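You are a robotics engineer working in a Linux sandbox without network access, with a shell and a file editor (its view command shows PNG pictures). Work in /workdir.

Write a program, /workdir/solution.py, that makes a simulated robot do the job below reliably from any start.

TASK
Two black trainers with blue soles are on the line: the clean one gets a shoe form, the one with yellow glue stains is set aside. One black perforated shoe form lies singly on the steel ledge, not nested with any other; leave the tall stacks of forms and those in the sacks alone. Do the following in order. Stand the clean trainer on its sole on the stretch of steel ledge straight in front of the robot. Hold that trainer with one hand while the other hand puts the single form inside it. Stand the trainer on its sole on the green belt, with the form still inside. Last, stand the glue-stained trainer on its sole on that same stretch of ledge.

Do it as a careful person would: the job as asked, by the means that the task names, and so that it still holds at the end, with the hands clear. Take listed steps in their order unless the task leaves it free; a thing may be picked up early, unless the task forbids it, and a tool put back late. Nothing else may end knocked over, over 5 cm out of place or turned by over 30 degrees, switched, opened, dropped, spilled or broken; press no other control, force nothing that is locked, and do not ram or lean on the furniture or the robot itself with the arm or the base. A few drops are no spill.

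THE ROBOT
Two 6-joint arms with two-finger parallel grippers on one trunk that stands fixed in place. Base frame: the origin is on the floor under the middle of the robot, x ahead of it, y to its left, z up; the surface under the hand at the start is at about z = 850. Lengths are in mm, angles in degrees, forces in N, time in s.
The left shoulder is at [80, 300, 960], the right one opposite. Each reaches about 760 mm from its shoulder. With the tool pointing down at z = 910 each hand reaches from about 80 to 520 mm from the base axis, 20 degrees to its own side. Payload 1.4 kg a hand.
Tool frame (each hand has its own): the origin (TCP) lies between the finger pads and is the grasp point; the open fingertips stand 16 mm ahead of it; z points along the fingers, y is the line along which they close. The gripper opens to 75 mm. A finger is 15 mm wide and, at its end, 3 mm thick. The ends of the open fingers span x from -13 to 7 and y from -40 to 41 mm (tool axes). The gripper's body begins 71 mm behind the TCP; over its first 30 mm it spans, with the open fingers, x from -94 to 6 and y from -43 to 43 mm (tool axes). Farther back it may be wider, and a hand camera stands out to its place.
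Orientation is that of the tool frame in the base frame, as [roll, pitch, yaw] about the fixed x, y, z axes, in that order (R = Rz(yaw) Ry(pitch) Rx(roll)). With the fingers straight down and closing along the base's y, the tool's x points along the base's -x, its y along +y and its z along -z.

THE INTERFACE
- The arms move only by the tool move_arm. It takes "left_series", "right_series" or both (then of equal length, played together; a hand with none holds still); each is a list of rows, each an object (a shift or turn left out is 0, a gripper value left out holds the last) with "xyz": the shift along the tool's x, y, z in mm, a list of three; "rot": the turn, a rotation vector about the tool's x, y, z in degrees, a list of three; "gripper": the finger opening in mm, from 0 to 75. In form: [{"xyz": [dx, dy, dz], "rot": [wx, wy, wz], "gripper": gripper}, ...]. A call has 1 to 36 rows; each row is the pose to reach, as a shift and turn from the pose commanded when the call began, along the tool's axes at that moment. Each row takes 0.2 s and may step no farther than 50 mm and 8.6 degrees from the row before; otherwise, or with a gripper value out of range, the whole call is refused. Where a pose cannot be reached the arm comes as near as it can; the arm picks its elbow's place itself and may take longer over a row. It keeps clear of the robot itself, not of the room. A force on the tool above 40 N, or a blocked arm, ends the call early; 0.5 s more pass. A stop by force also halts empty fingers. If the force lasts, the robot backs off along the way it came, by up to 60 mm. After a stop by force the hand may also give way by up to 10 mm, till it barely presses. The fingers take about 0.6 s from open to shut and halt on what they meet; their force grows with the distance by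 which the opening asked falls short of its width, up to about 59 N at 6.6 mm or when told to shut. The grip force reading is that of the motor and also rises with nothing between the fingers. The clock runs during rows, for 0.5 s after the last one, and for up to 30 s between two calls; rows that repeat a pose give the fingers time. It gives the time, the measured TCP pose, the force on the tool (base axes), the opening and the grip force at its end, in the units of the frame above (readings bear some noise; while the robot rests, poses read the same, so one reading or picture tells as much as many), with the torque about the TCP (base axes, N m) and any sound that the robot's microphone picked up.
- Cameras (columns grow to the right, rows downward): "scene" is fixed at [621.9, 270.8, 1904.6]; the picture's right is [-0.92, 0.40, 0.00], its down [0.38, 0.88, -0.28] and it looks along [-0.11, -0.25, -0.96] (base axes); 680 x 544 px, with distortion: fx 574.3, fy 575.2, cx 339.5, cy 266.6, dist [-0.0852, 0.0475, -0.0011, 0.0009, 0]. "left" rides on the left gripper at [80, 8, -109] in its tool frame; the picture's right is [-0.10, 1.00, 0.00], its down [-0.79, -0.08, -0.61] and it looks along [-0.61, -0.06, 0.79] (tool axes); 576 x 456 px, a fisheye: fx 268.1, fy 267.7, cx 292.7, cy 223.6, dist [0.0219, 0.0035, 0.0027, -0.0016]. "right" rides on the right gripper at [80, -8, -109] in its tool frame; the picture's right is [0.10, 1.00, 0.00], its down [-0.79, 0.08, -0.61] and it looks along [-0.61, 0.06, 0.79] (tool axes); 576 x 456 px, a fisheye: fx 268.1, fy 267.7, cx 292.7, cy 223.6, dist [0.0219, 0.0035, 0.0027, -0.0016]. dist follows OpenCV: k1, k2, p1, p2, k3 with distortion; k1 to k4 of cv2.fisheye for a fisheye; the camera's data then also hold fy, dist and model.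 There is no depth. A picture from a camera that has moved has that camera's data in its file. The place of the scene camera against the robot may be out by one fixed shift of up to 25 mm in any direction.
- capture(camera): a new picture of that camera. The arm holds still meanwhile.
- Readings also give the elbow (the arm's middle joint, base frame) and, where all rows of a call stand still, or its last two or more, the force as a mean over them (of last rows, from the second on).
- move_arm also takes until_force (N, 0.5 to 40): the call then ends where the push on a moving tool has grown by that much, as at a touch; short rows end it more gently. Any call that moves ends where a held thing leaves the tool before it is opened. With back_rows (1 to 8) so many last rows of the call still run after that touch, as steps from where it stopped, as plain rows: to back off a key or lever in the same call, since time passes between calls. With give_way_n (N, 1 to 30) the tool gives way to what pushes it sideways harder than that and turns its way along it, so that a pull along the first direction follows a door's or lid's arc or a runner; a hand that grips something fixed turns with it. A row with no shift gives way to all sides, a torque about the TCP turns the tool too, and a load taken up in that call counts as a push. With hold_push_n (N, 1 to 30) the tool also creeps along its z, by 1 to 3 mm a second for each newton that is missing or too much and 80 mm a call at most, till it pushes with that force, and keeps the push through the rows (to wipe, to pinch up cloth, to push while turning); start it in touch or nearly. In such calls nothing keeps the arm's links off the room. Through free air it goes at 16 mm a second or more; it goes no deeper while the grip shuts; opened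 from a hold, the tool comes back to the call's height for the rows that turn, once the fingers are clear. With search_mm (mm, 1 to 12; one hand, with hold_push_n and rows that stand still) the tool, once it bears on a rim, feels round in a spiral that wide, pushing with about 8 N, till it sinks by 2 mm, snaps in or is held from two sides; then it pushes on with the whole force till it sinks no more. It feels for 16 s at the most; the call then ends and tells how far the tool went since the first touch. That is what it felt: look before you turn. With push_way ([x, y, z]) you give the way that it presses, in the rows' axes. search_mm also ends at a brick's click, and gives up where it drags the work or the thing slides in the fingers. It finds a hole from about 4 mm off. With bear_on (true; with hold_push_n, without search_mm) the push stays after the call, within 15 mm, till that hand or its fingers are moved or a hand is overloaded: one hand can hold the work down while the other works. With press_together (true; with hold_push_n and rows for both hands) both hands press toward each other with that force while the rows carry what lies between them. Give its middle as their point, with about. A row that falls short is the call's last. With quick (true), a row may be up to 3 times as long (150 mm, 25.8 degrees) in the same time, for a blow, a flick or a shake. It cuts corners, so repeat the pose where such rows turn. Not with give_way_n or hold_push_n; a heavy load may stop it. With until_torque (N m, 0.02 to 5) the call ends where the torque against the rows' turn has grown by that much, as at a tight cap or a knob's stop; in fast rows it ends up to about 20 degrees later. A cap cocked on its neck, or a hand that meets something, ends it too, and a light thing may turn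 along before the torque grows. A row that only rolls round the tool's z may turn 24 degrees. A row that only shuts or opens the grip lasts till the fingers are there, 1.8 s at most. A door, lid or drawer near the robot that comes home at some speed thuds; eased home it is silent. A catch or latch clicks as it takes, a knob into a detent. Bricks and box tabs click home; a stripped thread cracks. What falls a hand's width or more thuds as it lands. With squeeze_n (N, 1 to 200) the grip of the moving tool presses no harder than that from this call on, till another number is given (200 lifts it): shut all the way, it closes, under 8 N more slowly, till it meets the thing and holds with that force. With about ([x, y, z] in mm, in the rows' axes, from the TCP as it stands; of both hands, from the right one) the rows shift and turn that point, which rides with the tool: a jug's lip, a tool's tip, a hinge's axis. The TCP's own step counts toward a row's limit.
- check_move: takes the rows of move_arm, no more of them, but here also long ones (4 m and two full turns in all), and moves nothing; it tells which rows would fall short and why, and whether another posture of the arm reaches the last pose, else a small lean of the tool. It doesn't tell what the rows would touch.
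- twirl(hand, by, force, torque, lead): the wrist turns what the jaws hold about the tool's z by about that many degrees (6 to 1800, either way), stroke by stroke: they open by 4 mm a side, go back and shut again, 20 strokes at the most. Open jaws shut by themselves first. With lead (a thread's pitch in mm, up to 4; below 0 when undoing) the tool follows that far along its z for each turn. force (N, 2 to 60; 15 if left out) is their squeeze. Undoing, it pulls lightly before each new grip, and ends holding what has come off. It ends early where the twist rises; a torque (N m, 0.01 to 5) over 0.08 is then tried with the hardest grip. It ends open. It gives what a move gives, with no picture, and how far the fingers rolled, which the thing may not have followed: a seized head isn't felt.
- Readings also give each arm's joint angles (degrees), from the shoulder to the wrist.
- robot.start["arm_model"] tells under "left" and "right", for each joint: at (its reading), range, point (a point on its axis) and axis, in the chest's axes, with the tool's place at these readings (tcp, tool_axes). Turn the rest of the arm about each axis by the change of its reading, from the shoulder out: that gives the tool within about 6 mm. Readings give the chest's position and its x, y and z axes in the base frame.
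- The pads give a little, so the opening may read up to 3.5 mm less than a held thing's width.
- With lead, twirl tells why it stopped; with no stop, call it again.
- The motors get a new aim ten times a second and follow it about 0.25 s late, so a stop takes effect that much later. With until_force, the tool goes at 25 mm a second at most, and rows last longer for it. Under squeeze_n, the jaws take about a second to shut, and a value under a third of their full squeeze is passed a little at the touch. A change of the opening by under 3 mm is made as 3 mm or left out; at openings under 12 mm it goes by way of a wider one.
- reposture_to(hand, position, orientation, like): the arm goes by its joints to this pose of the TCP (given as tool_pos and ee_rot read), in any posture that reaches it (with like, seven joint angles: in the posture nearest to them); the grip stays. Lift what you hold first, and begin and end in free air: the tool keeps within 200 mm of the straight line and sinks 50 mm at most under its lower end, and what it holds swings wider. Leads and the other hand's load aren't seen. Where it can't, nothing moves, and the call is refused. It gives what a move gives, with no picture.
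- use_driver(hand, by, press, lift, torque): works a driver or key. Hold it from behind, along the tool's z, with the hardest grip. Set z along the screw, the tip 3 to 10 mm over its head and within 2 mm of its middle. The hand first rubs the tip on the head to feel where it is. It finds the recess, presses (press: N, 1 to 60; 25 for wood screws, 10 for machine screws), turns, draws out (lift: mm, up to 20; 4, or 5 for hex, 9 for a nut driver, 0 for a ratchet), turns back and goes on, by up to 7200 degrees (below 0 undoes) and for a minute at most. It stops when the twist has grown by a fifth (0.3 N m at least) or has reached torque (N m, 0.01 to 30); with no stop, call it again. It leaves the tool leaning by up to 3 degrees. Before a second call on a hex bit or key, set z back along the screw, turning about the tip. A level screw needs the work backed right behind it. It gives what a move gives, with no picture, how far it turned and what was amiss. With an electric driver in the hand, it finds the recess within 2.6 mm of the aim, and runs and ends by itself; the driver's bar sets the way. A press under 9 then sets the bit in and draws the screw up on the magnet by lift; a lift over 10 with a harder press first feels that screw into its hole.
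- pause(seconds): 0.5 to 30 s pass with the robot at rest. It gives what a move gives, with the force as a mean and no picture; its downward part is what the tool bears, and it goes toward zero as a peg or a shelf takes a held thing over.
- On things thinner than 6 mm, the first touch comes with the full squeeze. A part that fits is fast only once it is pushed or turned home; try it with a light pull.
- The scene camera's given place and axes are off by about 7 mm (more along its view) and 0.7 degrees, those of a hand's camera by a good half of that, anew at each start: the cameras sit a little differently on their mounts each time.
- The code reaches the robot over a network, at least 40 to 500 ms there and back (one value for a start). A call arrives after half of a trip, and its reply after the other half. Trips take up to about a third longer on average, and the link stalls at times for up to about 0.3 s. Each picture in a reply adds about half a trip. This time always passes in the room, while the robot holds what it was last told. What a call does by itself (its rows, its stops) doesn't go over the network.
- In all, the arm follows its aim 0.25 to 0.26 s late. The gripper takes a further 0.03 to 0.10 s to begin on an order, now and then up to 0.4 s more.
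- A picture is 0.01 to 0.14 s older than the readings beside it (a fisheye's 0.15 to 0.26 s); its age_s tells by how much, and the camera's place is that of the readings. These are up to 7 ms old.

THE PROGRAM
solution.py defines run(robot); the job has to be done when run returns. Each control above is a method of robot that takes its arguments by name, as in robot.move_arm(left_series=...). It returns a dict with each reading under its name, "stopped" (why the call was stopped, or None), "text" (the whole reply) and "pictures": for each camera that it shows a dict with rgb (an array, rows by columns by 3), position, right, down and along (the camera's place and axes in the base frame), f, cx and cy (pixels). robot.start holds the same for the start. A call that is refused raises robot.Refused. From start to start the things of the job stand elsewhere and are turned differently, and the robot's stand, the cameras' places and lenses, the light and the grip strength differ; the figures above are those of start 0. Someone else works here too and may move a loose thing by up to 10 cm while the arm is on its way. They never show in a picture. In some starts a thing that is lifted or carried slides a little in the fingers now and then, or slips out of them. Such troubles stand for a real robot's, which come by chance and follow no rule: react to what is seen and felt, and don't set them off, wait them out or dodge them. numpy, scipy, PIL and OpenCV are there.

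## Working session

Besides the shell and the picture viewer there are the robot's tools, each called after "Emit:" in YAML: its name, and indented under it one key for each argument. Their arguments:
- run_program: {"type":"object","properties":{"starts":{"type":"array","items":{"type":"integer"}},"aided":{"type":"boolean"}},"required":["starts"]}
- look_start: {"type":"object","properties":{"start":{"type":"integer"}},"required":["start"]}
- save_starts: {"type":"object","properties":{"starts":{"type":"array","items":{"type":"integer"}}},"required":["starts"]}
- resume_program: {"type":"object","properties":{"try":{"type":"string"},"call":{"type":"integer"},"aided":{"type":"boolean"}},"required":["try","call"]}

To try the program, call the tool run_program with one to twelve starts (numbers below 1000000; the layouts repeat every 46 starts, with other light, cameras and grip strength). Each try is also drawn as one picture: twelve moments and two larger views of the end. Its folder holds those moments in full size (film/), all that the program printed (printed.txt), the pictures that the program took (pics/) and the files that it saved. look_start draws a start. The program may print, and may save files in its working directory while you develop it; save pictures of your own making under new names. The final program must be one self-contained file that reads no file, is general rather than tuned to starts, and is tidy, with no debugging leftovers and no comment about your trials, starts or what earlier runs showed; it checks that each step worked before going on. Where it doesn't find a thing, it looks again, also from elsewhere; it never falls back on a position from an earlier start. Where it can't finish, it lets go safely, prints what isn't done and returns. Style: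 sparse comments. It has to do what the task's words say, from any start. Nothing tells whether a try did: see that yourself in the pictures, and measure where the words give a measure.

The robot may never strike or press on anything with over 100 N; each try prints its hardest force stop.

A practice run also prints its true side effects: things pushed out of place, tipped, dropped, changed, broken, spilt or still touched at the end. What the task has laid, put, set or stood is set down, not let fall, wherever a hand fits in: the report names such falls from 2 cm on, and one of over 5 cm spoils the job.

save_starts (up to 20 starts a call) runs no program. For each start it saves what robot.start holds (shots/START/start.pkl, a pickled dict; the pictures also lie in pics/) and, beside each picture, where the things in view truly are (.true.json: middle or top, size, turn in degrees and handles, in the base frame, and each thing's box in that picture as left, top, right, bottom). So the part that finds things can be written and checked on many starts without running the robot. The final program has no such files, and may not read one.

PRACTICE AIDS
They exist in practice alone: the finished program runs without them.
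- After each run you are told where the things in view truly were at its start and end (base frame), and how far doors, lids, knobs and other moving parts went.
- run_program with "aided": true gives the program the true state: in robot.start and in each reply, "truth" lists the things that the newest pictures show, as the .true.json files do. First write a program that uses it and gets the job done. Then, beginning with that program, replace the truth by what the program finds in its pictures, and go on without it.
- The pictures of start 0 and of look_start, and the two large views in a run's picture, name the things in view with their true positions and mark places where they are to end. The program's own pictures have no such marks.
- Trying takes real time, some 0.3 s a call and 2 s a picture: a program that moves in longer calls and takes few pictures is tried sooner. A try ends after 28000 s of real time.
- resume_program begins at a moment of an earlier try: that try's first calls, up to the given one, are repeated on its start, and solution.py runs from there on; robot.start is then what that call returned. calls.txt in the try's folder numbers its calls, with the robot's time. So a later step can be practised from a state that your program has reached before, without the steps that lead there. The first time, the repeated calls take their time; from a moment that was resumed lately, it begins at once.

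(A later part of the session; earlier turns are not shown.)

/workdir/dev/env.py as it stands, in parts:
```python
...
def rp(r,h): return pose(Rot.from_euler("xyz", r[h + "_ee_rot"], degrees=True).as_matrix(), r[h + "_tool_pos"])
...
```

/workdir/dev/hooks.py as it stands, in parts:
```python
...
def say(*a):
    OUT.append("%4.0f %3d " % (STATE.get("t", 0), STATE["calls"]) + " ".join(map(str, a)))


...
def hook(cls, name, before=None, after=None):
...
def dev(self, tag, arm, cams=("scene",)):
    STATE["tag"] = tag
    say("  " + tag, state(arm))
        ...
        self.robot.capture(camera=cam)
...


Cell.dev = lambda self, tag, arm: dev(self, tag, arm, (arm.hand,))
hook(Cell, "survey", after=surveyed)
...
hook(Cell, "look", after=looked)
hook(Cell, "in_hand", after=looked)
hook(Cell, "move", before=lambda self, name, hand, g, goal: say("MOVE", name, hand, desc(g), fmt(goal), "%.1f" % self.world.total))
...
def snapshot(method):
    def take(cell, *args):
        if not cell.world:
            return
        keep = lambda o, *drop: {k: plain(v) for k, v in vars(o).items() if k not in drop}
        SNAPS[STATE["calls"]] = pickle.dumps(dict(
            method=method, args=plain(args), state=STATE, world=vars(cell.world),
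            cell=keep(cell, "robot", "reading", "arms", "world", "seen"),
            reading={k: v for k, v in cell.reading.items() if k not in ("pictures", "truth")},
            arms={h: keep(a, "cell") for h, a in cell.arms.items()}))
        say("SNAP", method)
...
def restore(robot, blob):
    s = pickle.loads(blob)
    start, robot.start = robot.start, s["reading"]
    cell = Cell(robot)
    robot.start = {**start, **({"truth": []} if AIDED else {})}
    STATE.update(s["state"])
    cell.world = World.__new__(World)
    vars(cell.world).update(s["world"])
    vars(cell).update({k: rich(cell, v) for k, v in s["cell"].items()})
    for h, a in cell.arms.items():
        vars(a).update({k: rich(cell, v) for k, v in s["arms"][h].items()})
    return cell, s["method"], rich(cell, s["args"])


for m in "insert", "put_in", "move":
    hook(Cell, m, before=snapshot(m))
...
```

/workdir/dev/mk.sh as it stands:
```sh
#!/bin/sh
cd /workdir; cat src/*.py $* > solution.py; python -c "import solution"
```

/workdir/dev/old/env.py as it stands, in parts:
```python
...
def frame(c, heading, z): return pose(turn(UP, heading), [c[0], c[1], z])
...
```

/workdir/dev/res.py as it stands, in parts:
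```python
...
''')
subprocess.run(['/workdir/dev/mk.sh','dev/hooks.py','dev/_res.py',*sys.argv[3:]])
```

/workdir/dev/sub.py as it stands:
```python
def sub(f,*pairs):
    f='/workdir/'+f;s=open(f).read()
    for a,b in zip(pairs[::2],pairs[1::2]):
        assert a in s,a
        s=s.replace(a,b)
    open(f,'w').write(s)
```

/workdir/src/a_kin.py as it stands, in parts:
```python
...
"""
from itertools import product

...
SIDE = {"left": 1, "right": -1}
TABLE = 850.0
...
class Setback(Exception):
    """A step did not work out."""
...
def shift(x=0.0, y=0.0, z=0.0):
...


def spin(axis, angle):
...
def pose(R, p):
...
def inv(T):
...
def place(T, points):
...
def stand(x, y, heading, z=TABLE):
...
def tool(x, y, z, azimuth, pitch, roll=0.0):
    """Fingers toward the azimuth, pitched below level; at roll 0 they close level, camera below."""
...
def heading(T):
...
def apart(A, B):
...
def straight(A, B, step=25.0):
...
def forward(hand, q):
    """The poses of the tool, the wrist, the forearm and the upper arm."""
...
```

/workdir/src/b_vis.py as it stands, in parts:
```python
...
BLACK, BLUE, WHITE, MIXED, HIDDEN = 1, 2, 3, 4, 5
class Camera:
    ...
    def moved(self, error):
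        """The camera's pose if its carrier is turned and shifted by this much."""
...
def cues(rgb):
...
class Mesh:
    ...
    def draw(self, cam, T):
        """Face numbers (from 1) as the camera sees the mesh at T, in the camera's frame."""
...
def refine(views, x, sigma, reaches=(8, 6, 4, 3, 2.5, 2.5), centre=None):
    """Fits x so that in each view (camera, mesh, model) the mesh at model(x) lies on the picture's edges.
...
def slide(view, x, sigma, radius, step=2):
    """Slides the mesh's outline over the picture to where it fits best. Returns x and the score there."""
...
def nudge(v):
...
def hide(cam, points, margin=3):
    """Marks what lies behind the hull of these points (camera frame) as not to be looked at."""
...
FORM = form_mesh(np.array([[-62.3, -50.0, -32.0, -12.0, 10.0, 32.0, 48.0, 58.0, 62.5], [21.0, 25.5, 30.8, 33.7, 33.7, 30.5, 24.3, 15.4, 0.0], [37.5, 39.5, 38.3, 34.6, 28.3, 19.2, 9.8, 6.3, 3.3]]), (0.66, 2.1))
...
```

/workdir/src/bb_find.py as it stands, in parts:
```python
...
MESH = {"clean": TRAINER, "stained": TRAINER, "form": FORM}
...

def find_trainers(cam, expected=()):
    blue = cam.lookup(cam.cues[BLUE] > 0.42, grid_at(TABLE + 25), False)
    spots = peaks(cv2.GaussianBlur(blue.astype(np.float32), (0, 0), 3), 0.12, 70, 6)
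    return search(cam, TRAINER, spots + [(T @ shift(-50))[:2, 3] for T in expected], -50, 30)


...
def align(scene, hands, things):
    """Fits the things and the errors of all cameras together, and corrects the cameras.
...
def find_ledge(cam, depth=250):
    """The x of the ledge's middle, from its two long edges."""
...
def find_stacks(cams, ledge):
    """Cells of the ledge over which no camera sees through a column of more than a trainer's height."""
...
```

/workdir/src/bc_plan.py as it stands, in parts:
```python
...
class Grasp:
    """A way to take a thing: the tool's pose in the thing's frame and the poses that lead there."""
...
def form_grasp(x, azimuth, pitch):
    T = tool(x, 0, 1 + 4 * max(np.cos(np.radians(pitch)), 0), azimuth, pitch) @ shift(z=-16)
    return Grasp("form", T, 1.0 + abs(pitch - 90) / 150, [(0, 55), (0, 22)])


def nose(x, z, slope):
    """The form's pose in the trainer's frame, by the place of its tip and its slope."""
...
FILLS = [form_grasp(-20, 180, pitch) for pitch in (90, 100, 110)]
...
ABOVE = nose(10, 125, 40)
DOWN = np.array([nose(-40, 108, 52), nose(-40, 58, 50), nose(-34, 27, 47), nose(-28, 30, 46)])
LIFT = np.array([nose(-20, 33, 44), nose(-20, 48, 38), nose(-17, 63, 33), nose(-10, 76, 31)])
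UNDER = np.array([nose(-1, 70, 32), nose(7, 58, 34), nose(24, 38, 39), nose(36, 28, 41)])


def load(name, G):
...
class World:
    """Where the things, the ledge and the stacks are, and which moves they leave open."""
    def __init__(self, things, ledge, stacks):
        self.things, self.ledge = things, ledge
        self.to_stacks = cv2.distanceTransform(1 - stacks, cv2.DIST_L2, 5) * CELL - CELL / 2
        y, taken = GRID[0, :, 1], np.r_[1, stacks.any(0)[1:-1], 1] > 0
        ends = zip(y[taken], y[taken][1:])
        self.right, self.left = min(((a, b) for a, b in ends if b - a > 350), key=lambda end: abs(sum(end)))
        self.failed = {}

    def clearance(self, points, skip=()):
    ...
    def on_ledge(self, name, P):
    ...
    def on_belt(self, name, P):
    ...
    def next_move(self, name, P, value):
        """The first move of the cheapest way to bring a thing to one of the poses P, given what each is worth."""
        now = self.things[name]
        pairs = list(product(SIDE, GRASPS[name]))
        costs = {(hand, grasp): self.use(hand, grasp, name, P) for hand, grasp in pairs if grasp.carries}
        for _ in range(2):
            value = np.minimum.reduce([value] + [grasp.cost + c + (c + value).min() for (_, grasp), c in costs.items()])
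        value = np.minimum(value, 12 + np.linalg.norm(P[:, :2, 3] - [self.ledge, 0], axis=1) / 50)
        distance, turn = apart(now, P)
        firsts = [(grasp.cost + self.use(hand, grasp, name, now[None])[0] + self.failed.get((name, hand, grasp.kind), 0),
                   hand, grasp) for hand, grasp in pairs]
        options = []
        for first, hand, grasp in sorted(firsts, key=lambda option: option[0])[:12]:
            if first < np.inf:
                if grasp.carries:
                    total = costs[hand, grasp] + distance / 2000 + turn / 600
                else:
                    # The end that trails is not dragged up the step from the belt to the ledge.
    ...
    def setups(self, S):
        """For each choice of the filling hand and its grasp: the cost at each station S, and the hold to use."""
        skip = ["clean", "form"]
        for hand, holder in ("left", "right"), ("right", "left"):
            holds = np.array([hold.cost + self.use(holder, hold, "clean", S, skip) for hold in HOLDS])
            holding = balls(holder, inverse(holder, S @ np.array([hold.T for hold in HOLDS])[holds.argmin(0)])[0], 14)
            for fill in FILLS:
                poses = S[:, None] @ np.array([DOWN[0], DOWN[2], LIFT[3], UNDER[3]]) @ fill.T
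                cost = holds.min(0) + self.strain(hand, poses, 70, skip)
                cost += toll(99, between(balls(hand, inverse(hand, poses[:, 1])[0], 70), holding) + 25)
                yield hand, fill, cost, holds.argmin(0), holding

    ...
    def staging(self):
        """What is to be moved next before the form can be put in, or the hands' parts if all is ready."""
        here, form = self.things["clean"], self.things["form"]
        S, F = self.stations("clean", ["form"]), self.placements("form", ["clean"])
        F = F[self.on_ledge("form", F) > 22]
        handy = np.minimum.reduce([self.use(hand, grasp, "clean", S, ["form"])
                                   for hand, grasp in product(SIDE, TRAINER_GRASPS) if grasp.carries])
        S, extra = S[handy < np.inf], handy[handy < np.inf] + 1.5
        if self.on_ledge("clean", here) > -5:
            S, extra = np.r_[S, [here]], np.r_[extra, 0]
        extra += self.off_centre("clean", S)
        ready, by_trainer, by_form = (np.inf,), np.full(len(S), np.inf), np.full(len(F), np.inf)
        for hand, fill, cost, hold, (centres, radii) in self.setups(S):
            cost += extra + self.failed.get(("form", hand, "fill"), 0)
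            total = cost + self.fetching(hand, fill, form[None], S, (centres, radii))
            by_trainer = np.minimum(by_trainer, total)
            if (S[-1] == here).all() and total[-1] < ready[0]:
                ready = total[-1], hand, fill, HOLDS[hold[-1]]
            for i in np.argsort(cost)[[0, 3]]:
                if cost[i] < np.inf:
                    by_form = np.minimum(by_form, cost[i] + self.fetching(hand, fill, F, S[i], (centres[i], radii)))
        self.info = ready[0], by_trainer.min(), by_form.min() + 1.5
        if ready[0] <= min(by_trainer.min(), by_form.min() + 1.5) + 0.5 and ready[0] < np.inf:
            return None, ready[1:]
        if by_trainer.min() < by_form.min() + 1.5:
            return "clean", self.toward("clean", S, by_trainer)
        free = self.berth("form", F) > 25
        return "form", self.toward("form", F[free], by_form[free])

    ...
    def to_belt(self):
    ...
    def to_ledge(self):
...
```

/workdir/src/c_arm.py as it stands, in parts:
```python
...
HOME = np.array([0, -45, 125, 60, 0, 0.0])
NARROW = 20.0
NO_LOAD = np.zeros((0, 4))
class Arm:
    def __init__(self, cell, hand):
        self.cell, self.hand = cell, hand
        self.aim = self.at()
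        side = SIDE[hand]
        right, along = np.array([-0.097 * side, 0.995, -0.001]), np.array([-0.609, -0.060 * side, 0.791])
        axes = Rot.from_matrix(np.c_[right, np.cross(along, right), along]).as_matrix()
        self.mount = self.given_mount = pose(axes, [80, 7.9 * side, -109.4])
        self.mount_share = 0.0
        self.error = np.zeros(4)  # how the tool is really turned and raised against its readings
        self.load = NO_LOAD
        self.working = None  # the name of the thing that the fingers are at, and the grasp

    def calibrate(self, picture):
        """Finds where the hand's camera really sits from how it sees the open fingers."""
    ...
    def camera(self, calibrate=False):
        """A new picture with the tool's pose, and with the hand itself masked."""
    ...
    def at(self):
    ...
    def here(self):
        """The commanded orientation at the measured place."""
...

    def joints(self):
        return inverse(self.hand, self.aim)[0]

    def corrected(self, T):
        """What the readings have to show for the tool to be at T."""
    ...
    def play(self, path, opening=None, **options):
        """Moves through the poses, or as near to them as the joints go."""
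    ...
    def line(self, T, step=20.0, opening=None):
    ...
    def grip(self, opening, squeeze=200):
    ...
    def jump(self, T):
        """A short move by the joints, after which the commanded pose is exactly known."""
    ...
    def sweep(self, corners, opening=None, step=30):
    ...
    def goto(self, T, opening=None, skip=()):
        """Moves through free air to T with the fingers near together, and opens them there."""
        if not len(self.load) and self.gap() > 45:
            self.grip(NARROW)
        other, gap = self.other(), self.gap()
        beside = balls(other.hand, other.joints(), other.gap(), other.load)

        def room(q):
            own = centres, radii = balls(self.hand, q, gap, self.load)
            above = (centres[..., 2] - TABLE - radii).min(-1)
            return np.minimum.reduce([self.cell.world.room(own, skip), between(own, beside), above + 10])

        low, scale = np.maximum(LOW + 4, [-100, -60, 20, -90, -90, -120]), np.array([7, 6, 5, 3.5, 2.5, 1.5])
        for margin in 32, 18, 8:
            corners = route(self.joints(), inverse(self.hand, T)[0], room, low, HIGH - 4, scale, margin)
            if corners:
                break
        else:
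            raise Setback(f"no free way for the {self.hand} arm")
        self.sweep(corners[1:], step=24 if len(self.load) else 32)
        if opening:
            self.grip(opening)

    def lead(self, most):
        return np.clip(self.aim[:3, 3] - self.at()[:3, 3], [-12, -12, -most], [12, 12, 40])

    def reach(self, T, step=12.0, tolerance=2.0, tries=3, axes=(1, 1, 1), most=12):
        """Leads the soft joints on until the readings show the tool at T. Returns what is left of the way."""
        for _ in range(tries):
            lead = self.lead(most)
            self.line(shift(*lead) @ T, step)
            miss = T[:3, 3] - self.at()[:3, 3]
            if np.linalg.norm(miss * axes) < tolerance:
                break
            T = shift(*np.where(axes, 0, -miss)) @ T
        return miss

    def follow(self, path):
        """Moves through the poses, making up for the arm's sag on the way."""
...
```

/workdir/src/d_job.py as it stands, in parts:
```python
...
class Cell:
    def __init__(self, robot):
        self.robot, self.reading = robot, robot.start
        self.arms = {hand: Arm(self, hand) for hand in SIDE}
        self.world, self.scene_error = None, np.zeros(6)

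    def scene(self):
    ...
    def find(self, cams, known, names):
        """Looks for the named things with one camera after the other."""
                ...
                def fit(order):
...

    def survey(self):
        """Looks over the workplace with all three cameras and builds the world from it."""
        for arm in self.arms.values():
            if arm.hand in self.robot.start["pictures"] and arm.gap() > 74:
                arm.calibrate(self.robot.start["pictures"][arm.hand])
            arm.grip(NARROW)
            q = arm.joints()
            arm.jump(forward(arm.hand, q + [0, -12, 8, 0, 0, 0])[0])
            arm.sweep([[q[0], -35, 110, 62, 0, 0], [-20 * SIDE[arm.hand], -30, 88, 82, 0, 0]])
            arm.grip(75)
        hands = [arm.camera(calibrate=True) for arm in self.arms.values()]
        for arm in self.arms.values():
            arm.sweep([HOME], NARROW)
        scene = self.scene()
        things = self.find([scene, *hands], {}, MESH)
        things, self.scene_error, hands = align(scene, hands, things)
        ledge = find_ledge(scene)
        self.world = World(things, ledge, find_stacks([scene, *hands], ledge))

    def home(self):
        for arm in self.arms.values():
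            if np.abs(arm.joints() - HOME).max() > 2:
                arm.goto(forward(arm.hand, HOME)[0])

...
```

View /workdir/view/a.png

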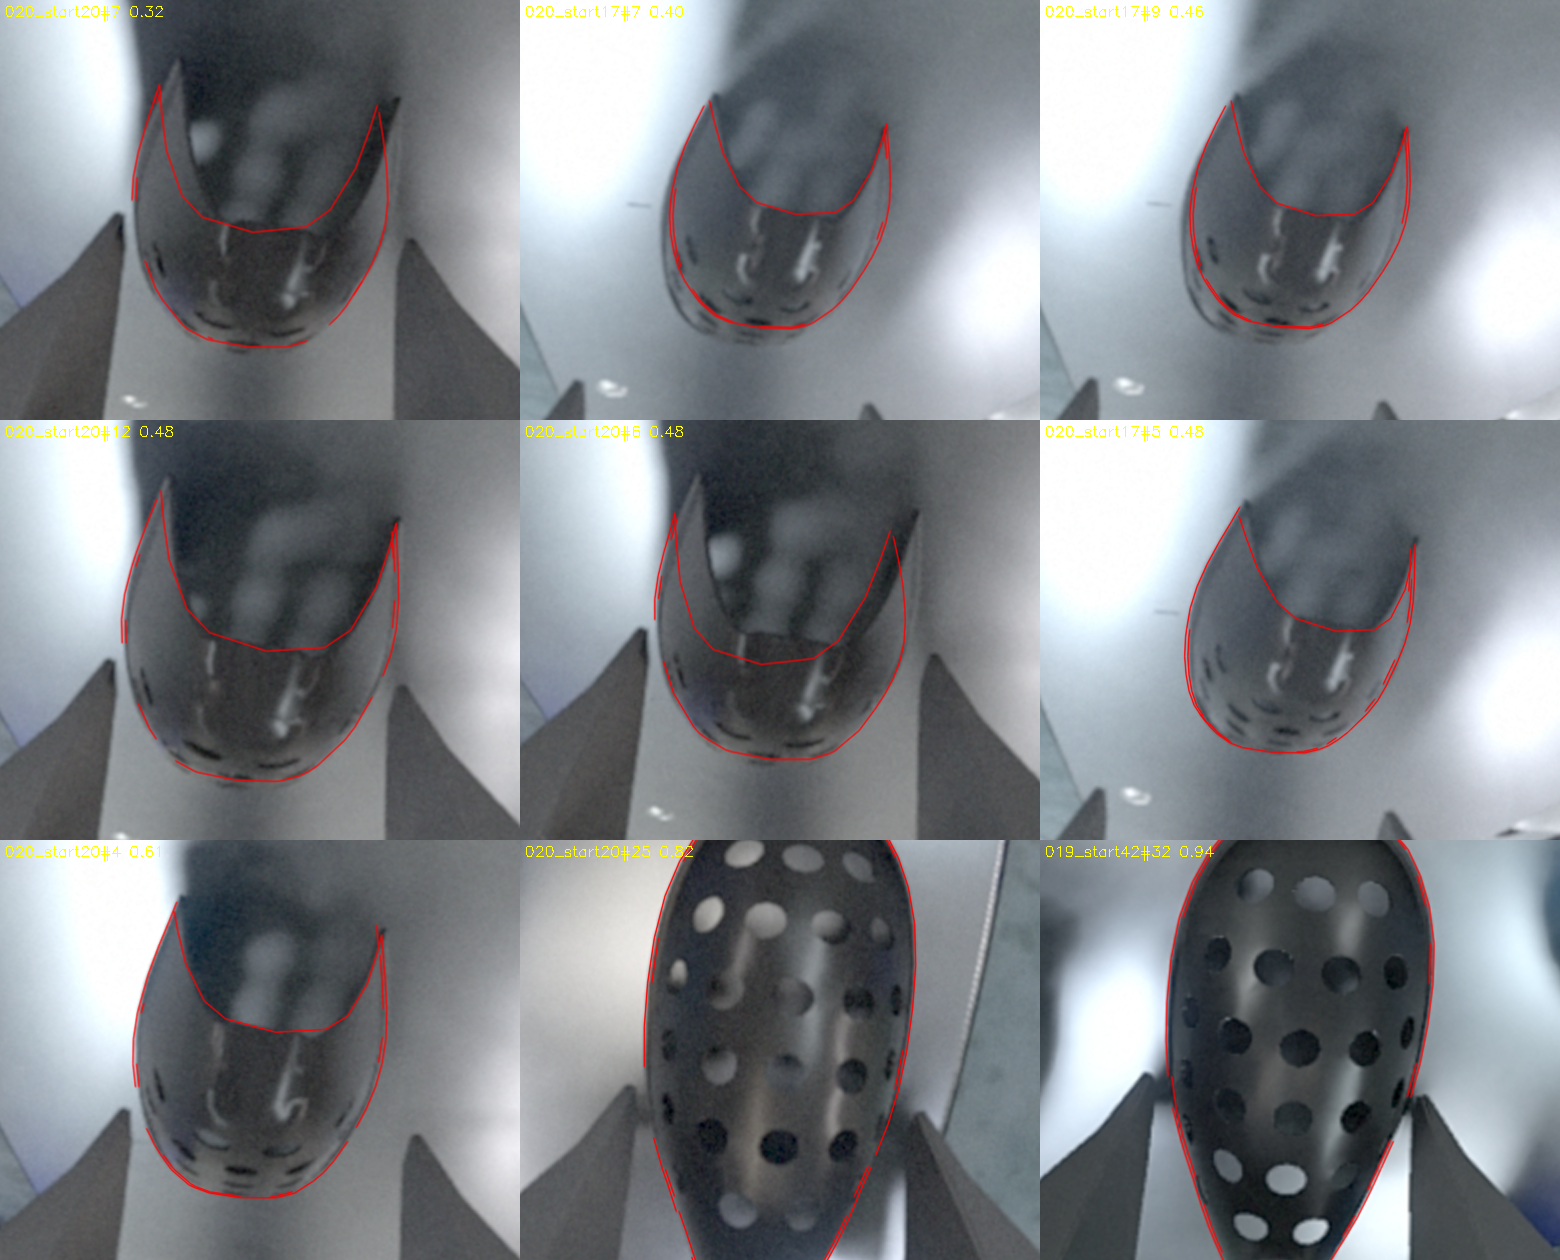

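```bash
cd /workdir; python - <<'E'
exec(open('dev/sub.py').read())
sub('src/bc_plan.py','''DOWN = np.array([nose(-40, 108, 52), nose(-40, 58, 50), nose(-34, 27, 47), nose(-28, 30, 46)])
LIFT = np.array([nose(-20, 33, 44), nose(-20, 48, 38), nose(-17, 63, 33), nose(-10, 76, 31)])
UNDER = np.array([nose(-1, 70, 32), nose(7, 58, 34), nose(24, 38, 39), nose(36, 28, 41)])
''','''DOWN = np.array([nose(-38, 108, 52), nose(-38, 60, 51), nose(-30, 37, 50)])
LIFT = np.array([nose(-24, 39, 48), nose(-19, 43, 44), nose(-18, 53, 39), nose(-16, 65, 34), nose(-10, 76, 32), nose(-1, 72, 32)])
UNDER = np.array([nose(7, 58, 34), nose(24, 38, 39), nose(35, 28, 41)])
# The fingertips draw the form on by its roof, then push it on by its rear edge.
STROKES = [[(-77, 80), (-77, 56), (-42, 55), (-52, 85)], [(-72, 78), (-72, 49), (-45, 48), (-58, 80)]]
''','LIFT[3], UNDER[3]','LIFT[4], UNDER[2]',
'''    return Grasp("form", T, 1.0 + abs(pitch - 90) / 150, [(0, 55), (0, 22)])''',
'''    glare = 0 if azimuth else max(75 - pitch, 0) / 25
    return Grasp("form", T, 1.0 + abs(pitch - 90) / 150 + glare, [(0, 55), (0, 22)])''',
'''        self.failed = {}
''','''        self.tried = {name: [] for name in things}  # hands and grasps that have left it where it is

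    def update(self, things):
        for name, T in things.items():
            if apart(self.things[name], T)[0] > 30 or apart(self.things[name], T)[1] > 15:
                self.tried[name] = []
        self.things = things

    def doubt(self, name, hand, grasp):
        return sum(0.5 + (other is grasp) for side, other in self.tried[name] if side == hand and other.kind == grasp.kind)
''','self.failed.get((name, hand, grasp.kind), 0)','self.doubt(name, hand, grasp)',
'self.failed.get(("form", hand, "fill"), 0)','self.doubt("form", hand, fill)')
sub('src/c_arm.py','''        self.load = NO_LOAD
        self.working = None  # the name of the thing that the fingers are at, and the grasp
''','''        self.working = None  # the name of the thing that the fingers are at, and the grasp
        self.held = None  # the tool's pose in the frame of a form that it has lifted
''','''    def joints(self):
''','''    def holds(self):
        return self.working[1].gaps[0] < self.gap() < self.working[1].gaps[1]

    def balls(self, q):
        return balls(self.hand, q, self.gap(), NO_LOAD if self.held is None else load("form", self.held))

    def joints(self):
''','''        if not len(self.load) and self.gap() > 45:
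            self.grip(NARROW)
        other, gap = self.other(), self.gap()
        beside = balls(other.hand, other.joints(), other.gap(), other.load)
''','''        if self.held is None and self.gap() > 45:
            self.grip(NARROW)
        beside = self.other().balls(self.other().joints())
''','balls(self.hand, q, gap, self.load)','self.balls(q)','step=24 if len(self.load) else 32','step=32 if self.held is None else 24',
'''    def lead(self, most):
        return np.clip(self.aim[:3, 3] - self.at()[:3, 3], [-12, -12, -most], [12, 12, 40])
''','''    def short_of(self, T):
        """The way that is left to T, for the fingers or for the tip of the form in them."""
        point = [0, 0, 0, 1] if self.held is None else inv(self.held) @ [62.5, 0, 0, 1]
        return ((T - self.at()) @ point)[:3]

    def lead(self, most):
        return np.clip(self.short_of(self.aim), [-12, -12, -most], [12, 12, 40])
''','miss = T[:3, 3] - self.at()[:3, 3]','miss = self.short_of(T)')
s=open('src/d_job.py').read()
a=s.index("    def survey(self)")
s=s[:a]+'''    def overview(self):
        """Pictures of the workplace from the scene camera and from both raised hands, each time a little aside."""
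        swing = next(self.swings)
        for arm in self.arms.values():
            arm.sweep([[-swing * SIDE[arm.hand], -30, 88, 82, 0, 0]])
            arm.grip(75)
        hands = [arm.camera(calibrate=True) for arm in self.arms.values()]
        for arm in self.arms.values():
            arm.sweep([HOME], NARROW)
        return [self.scene(), *hands]

    def survey(self):
        for arm in self.arms.values():
            if arm.hand in self.robot.start["pictures"]:
                arm.calibrate(self.robot.start["pictures"][arm.hand])
            arm.grip(NARROW)
            q = arm.joints()
            arm.jump(forward(arm.hand, q + [0, -12, 8, 0, 0, 0])[0])
            arm.sweep([[q[0], -35, 110, 62, 0, 0]])
        scene, *hands = cams = self.overview()
        things, self.scene_error, hands = align(scene, hands, self.find(cams, {}, MESH))
        ledge = find_ledge(scene)
        self.world = World(things, ledge, find_stacks([scene, *hands], ledge))
        self.seen_last = dict(things)

    def home(self):
        for arm in self.arms.values():
            if np.abs(arm.joints() - HOME).max() > 2:
                arm.goto(forward(arm.hand, HOME)[0])

    def review(self):
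        """Takes the arms out of the way and sees where everything is now."""
        self.home()
        known = self.world.things
        try:
            things = self.find([self.scene()], known, list(known))
        except Setback:
            things = self.find(self.overview(), known, list(known))
        self.world.update(self.seen_last, things)
        self.seen_last = dict(things)

    def look(self, arm, name, first=False):
        """Finds the thing anew with the hand's camera, and with it the error of the arm's readings."""
        cam, S = arm.camera(), self.world.things[name]
        if arm.held is not None:
            self.in_hand(arm, cam)
            hide(cam, place(inv(arm.held @ arm.mount), FORM.points[::5]), 5)
        model = lambda x: inv(cam.moved([*x[:3], 0, 0, x[3]])) @ shift(x[4], x[5]) @ S @ spin(Z, x[6])
        view, x = (cam, MESH[name], model), np.r_[np.zeros(4) if first else arm.error, 0, 0, 0]
        sigma, radius = np.array([3, 3, 3, 6, 12, 12, 2.5]) * (1 if first else 0.5), 48 if first else 24
        starts = [x, slide(view, x, sigma, radius)[0], slide(view, x, sigma * [4, 4, 4, 1, 1, 1, 1], radius)[0]]
        x, (share,) = max((refine([view], start, sigma, centre=x) for start in starts), key=lambda fit: fit[1][0])
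        self.seen = cam, model(x), share, x
        if first and (share < 0.4 or np.hypot(x[4], x[5]) > 26) or share < 0.25:
            raise Setback(f"the {name} is not where it was")
        if first or share > (0.65 if name == "form" else 0.4):
            arm.error = x[:4]
            self.world.things[name] = shift(x[4], x[5]) @ S @ spin(Z, x[6])

    def in_hand(self, arm, cam):
        """Sees how the form sits in the fingers."""
        sigma = [2, 6, 4, 6, 1.5, 5]
        view = cam, FORM, lambda x: inv(arm.held @ arm.mount) @ nudge(x)
        starts = np.zeros(6), slide(view, np.zeros(6), sigma, 30)[0]
        x, (share,) = max((refine([view], x, sigma, centre=np.zeros(6)) for x in starts), key=lambda fit: fit[1][0])
        self.in_hand_seen = share, x
        if share > 0.6:
            arm.held = inv(nudge(x)) @ arm.held
        distance, angle = apart(arm.held, arm.working[1].T)
        if distance > 22 or angle > 18:
            raise Setback("the form has slid in the fingers")

    def take(self, arm, name, grasp):
        things = self.world.things
        self.world.tried[name].append((arm.hand, grasp))
        arm.goto(things[name] @ grasp.poses[0], grasp.opening)
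        self.look(arm, name, first=True)
        arm.working = name, grasp
        for _ in range(2):
            arm.reach(arm.corrected(things[name] @ grasp.poses[1]), tolerance=3)
            self.look(arm, name)
            if apart(arm.corrected(things[name] @ grasp.poses[1]), arm.at())[0] < 6:
                break
        for _ in range(2):
            T = arm.corrected(things[name] @ grasp.T)
            if grasp.kind == "form":
                arm.reach(shift(z=-2) @ T, 8, axes=(1, 1, 0), tries=2, most=7)
            else:
                arm.reach(T, 8)
            self.look(arm, name)
            if apart(arm.corrected(things[name] @ grasp.T), arm.at())[0] < 4.5 + (grasp.kind == "form"):
                break
        arm.grip(0, grasp.squeeze)
        arm.grip(0, grasp.squeeze)
        self.check_hold(arm)

    def check_hold(self, arm):
        if not arm.holds():
            raise Setback(f"the {arm.hand} hand has no hold on the {arm.working[0]}")

    def let_go(self, arm):
        _, grasp = arm.working
        arm.held = None
        arm.grip(grasp.opening)
        S = arm.here() @ inv(grasp.T)
        arm.reach(S @ grasp.poses[1], 10, 6, 2)
        arm.reach(S @ grasp.poses[0], 16, tries=1)
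        arm.working = None

    def move(self, name, hand, grasp, goal):
        """Carries or drags a thing to the goal, lets go of it and looks where it stands."""
        arm, world = self.arms[hand], self.world
        self.take(arm, name, grasp)
        start, taken = world.things[name], arm.here()
        G = inv(start) @ taken
        path = world.way(hand, name, G, start, goal, (grasp.lift * grasp.carries, grasp.lift))
        if not path:
            raise Setback(f"no free way for the {name}")
        self.belted = self.belted and name != "clean"
        try:
            if grasp.carries:
                arm.reach(shift(z=grasp.lift) @ taken, 12, 7, axes=(0, 0, 1))
                self.check_hold(arm)
            arm.follow(path)
            self.check_hold(arm)
            arm.reach(path[-1], tolerance=5, tries=2)
        finally:
            P = arm.here() @ inv(G)
            world.things[name] = stand(*P[:2, 3], heading(P))
            if arm.holds():
                arm.reach(shift(z=-2) @ world.things[name] @ G, 8, 3, axes=(0, 0, 1), most=6)
        self.let_go(arm)
        self.review()

    def put_in(self, hand, fill, hold):
        arm, things = self.arms[hand], self.world.things
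        self.take(arm.other(), "clean", hold)
        self.take(arm, "form", fill)
        taken = arm.here()
        arm.held = inv(things["form"]) @ taken
        try:
            arm.reach(shift(z=40) @ arm.at(), 12, tries=1)
            self.check_hold(arm)
            self.in_hand(arm, arm.camera())
            arm.grip(0)
            arm.goto(things["clean"] @ ABOVE @ arm.held, skip=["form"])
            self.lift_tongue(arm)
        except Setback:
            if arm.holds():
                self.put_back(arm, taken)
            raise
        self.insert(arm)

    def put_back(self, arm, taken):
        arm.line(shift(z=max(TABLE + 190 - arm.at()[2, 3], 10)) @ arm.aim)
        arm.goto(shift(z=45) @ taken, skip=["form"])
        arm.grip(0, 15)
        arm.held = None
        arm.reach(taken, 8, 3, most=6)

    def form_to(self, arm, step):
        return arm.corrected(self.world.things["clean"] @ step @ arm.held)

    def lift_tongue(self, arm):
        """Brings the form's tip under the tongue."""
        self.look(arm, "clean", first=True)
        for further in 0, 4, -4:
            for step in DOWN:
                arm.reach(self.form_to(arm, step), 8, 2.5, most=6)
                self.check_hold(arm)
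                self.look(arm, "clean")
            lead = shift(*arm.lead(0))
            way = [arm.aim] + [lead @ self.form_to(arm, shift(further) @ step) for step in LIFT]
            arm.play(np.concatenate([straight(a, b, 6) for a, b in zip(way, way[1:])]))
            self.check_hold(arm)
            if label_on_form(arm.camera(), inv(arm.held @ arm.mount)):
                return
            arm.reach(self.form_to(arm, DOWN[0]), 8, tries=1)
        raise Setback("could not lift the tongue")

    def insert(self, arm):
        things = self.world.things
        for i, step in enumerate(UNDER):
            arm.reach(self.form_to(arm, step), 8, tries=1, most=5)
        self.check_hold(arm.other())
        self.dev("under", arm)
        pitch = np.clip(np.degrees(np.arccos(-arm.held[2, 2])) + 55, 58, 68)
        arm.grip(75)
        arm.held = None
        del things["form"]
        arm.reach(shift(z=30) @ arm.here() @ shift(z=-20), tries=1)
        arm.working = None
        self.push_home(arm, pitch)
        self.let_go(arm.other())
        self.review()

    def push_home(self, arm, pitch):
        """Slides the form that lies in the trainer on toward the toe."""
        tips = lambda x, z: arm.corrected(self.world.things["clean"] @ tool(x, 0, z, 180, pitch) @ shift(z=-16))
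        arm.grip(0)
        arm.reach(tips(-65, 115), tries=1)
        self.look(arm, "clean")
        for above, down, ahead, out in STROKES:
            arm.reach(tips(*above), 10, 2.5)
            self.look(arm, "clean")
            arm.reach(tips(*down), 6, 2, 2, axes=(1, 1, 0), most=4)
            self.dev("down", arm)
            arm.line(shift(*arm.lead(8) * [0, 0, 1]) @ tips(*ahead), 6)
            self.dev("ahead", arm)
            arm.reach(tips(*out), 10, tries=1, most=0)
        arm.reach(tips(-55, 125), 14, tries=1)
        self.look(arm, "clean")
        arm.grip(NARROW)

    def recover(self):
        for arm in sorted(self.arms.values(), key=lambda arm: not arm.working or arm.working[0] != "form"):
            if arm.working:
                self.let_go(arm)
        if self.world:
            self.review()

    def to_do(self):
        """What is left of the job, in its order."""
        world = self.world
        left = ["stand the clean trainer on the ledge and put the form in", "stand the clean trainer on the belt",
                "stand the stained trainer on the ledge"]
        if not world or "form" in world.things:
            return left
        if world.on_belt("clean", world.things["clean"]) < 3:
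            return left[1:]
        return left[2:] if not self.belted or world.on_ledge("stained", world.things["stained"]) < 0 else []

    def step(self):
        left = len(self.to_do())
        if not self.world:
            self.survey()
        elif left == 3:
            name, plan = self.world.staging()
            self.move(name, *plan) if name else self.put_in(*plan)
        elif left == 2:
            self.move("clean", *self.world.to_belt())
        else:
            self.move("stained", *self.world.to_ledge())
            self.belted = True

    def work(self):
        shaken, setbacks = False, 0
        for _ in range(32):
            try:
                if shaken:
                    self.recover()
                shaken = False
                if not self.to_do() or setbacks > 11:
                    break
                self.step()
            except (Setback, ValueError, self.robot.Refused) as trouble:
                print("Setback:", trouble)
                shaken, setbacks = True, setbacks + 1
                if setbacks > 13:
                    break
        for words in self.to_do():
            print("Not done:", words)


def run(robot):
    Cell(robot).work()
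'''
s=s.replace('''        self.world, self.scene_error = None, np.zeros(6)
''','''        self.world, self.scene_error, self.swings = None, np.zeros(6), cycle([20, 32, 10])
        self.belted = False
''')
open('src/d_job.py','w').write(s)
sub('src/a_kin.py','from itertools import product','from itertools import cycle, product')
sub('src/bc_plan.py','''    def update(self, things):
        for name, T in things.items():
            if apart(self.things[name], T)[0] > 30 or apart(self.things[name], T)[1] > 15:
                self.tried[name] = []
        self.things = things
''','''        self.last_seen = dict(things)

    def update(self, things):
        for name, T in things.items():
            if (apart(self.last_seen[name], T) > np.array([30, 15])).any():
                self.tried[name] = []
        self.things, self.last_seen = things, dict(things)
''','''where it is

        self.last_seen''','''where it is
        self.last_seen''')
sub('src/d_job.py','''        self.seen_last = dict(things)

    def home''','''
    def home''','''        self.world.update(self.seen_last, things)
        self.seen_last = dict(things)
''','''        self.world.update(things)
''')
sub('src/bb_find.py','''def find_trainers(''','''def label_on_form(cam, T):
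    """Whether the tongue's violet label covers the form, which lies at T in the camera's frame."""
    label = (cam.cues[BLUE] > 0.35) & (cam.img[..., 0] > 0.6 * cam.img[..., 1]) & (FORM.draw(cam, T)[0] > 0)
    areas = cv2.connectedComponentsWithStats(label.astype(np.uint8))[2][1:, cv2.CC_STAT_AREA]
    label_on_form.area = areas.max(initial=0)
    return areas.max(initial=0) > 330


def find_trainers(''')
sub('dev/hooks.py','hook(Cell, "in_hand", after=looked)','''hook(Cell, "in_hand", after=lambda self, r, arm, cam: say("  inhand %.2f" % self.in_hand_seen[0], self.in_hand_seen[1], arm.held[:3, 3]))
hook(Cell, "lift_tongue", after=lambda self, r, arm: say("  label", getattr(label_on_form, "area", None)))''',
'"insert", "put_in", "move"','"lift_tongue", "insert", "put_in", "move"',
'''world=vars(cell.world),''','''world={k: v for k, v in vars(cell.world).items() if k != "tried"},''',
'''    vars(cell.world).update(s["world"])
''','''    vars(cell.world).update(s["world"], tried={k: [] for k in MESH})
''','"world", "seen")','"world", "seen", "swings")','''Cell.dev = lambda''','''hook(Cell, "overview", before=lambda self: say("OVERVIEW"))
Cell.dev = lambda''')
E
dev/mk.sh dev/hooks.py; python - <<'E'
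exec(open('/workdir/dev/env.py').read())
for s in (20,23,30):
    L=pickle.load(open(f'/workdir/runs/020_start{s}/log.pkl','rb'));out=[]
    for tag,c,r in L:
        if tag.split()[:1] in (['lift'],['under']):
            cam=Camera(r['pictures'][c]);H=FILLS[s==20].T
            mount=inv(rp(r,c)) if 0 else None
            side=SIDE[c];right, along = np.array([-0.097 * side, 0.995, -0.001]), np.array([-0.609, -0.060 * side, 0.791])
            M=pose(Rot.from_matrix(np.c_[right, np.cross(along, right), along]).as_matrix(), [80, 7.9 * side, -109.4])
            label_on_form(cam,inv(H@M));out.append(f'{tag}:{label_on_form.area}')
    print(s,out)
E
```

```text
20 ['lift 0:393', 'lift 1:120', 'lift 2:452', 'lift 3:516', 'under 0:1113', 'under 1:1176', 'under 2:1278', 'under 3:1278']
23 ['lift 0:512', 'lift 1:940', 'lift 2:981', 'lift 3:935', 'under 0:983', 'under 1:1001', 'under 2:965', 'under 3:985']
30 ['lift 0:589', 'lift 1:876', 'lift 2:920', 'lift 3:894', 'under 0:1000', 'under 1:1014', 'under 2:978', 'under 3:911']
```

```bash
cd /workdir; python - <<'E'
exec(open('dev/sub.py').read())
sub('src/bb_find.py','> 330','> 550')
sub('src/d_job.py','''        self.check_hold(arm.other())
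        self.dev("under"''','''        self.dev("under"''','''            self.lift_tongue(arm)
''','''            self.lift_tongue(arm)
            self.check_hold(arm.other())
''')
E
sed -i 's/self\.belted/self.set_aside/g' src/d_job.py; dev/mk.sh dev/hooks.py
```

```text
(no output)
```

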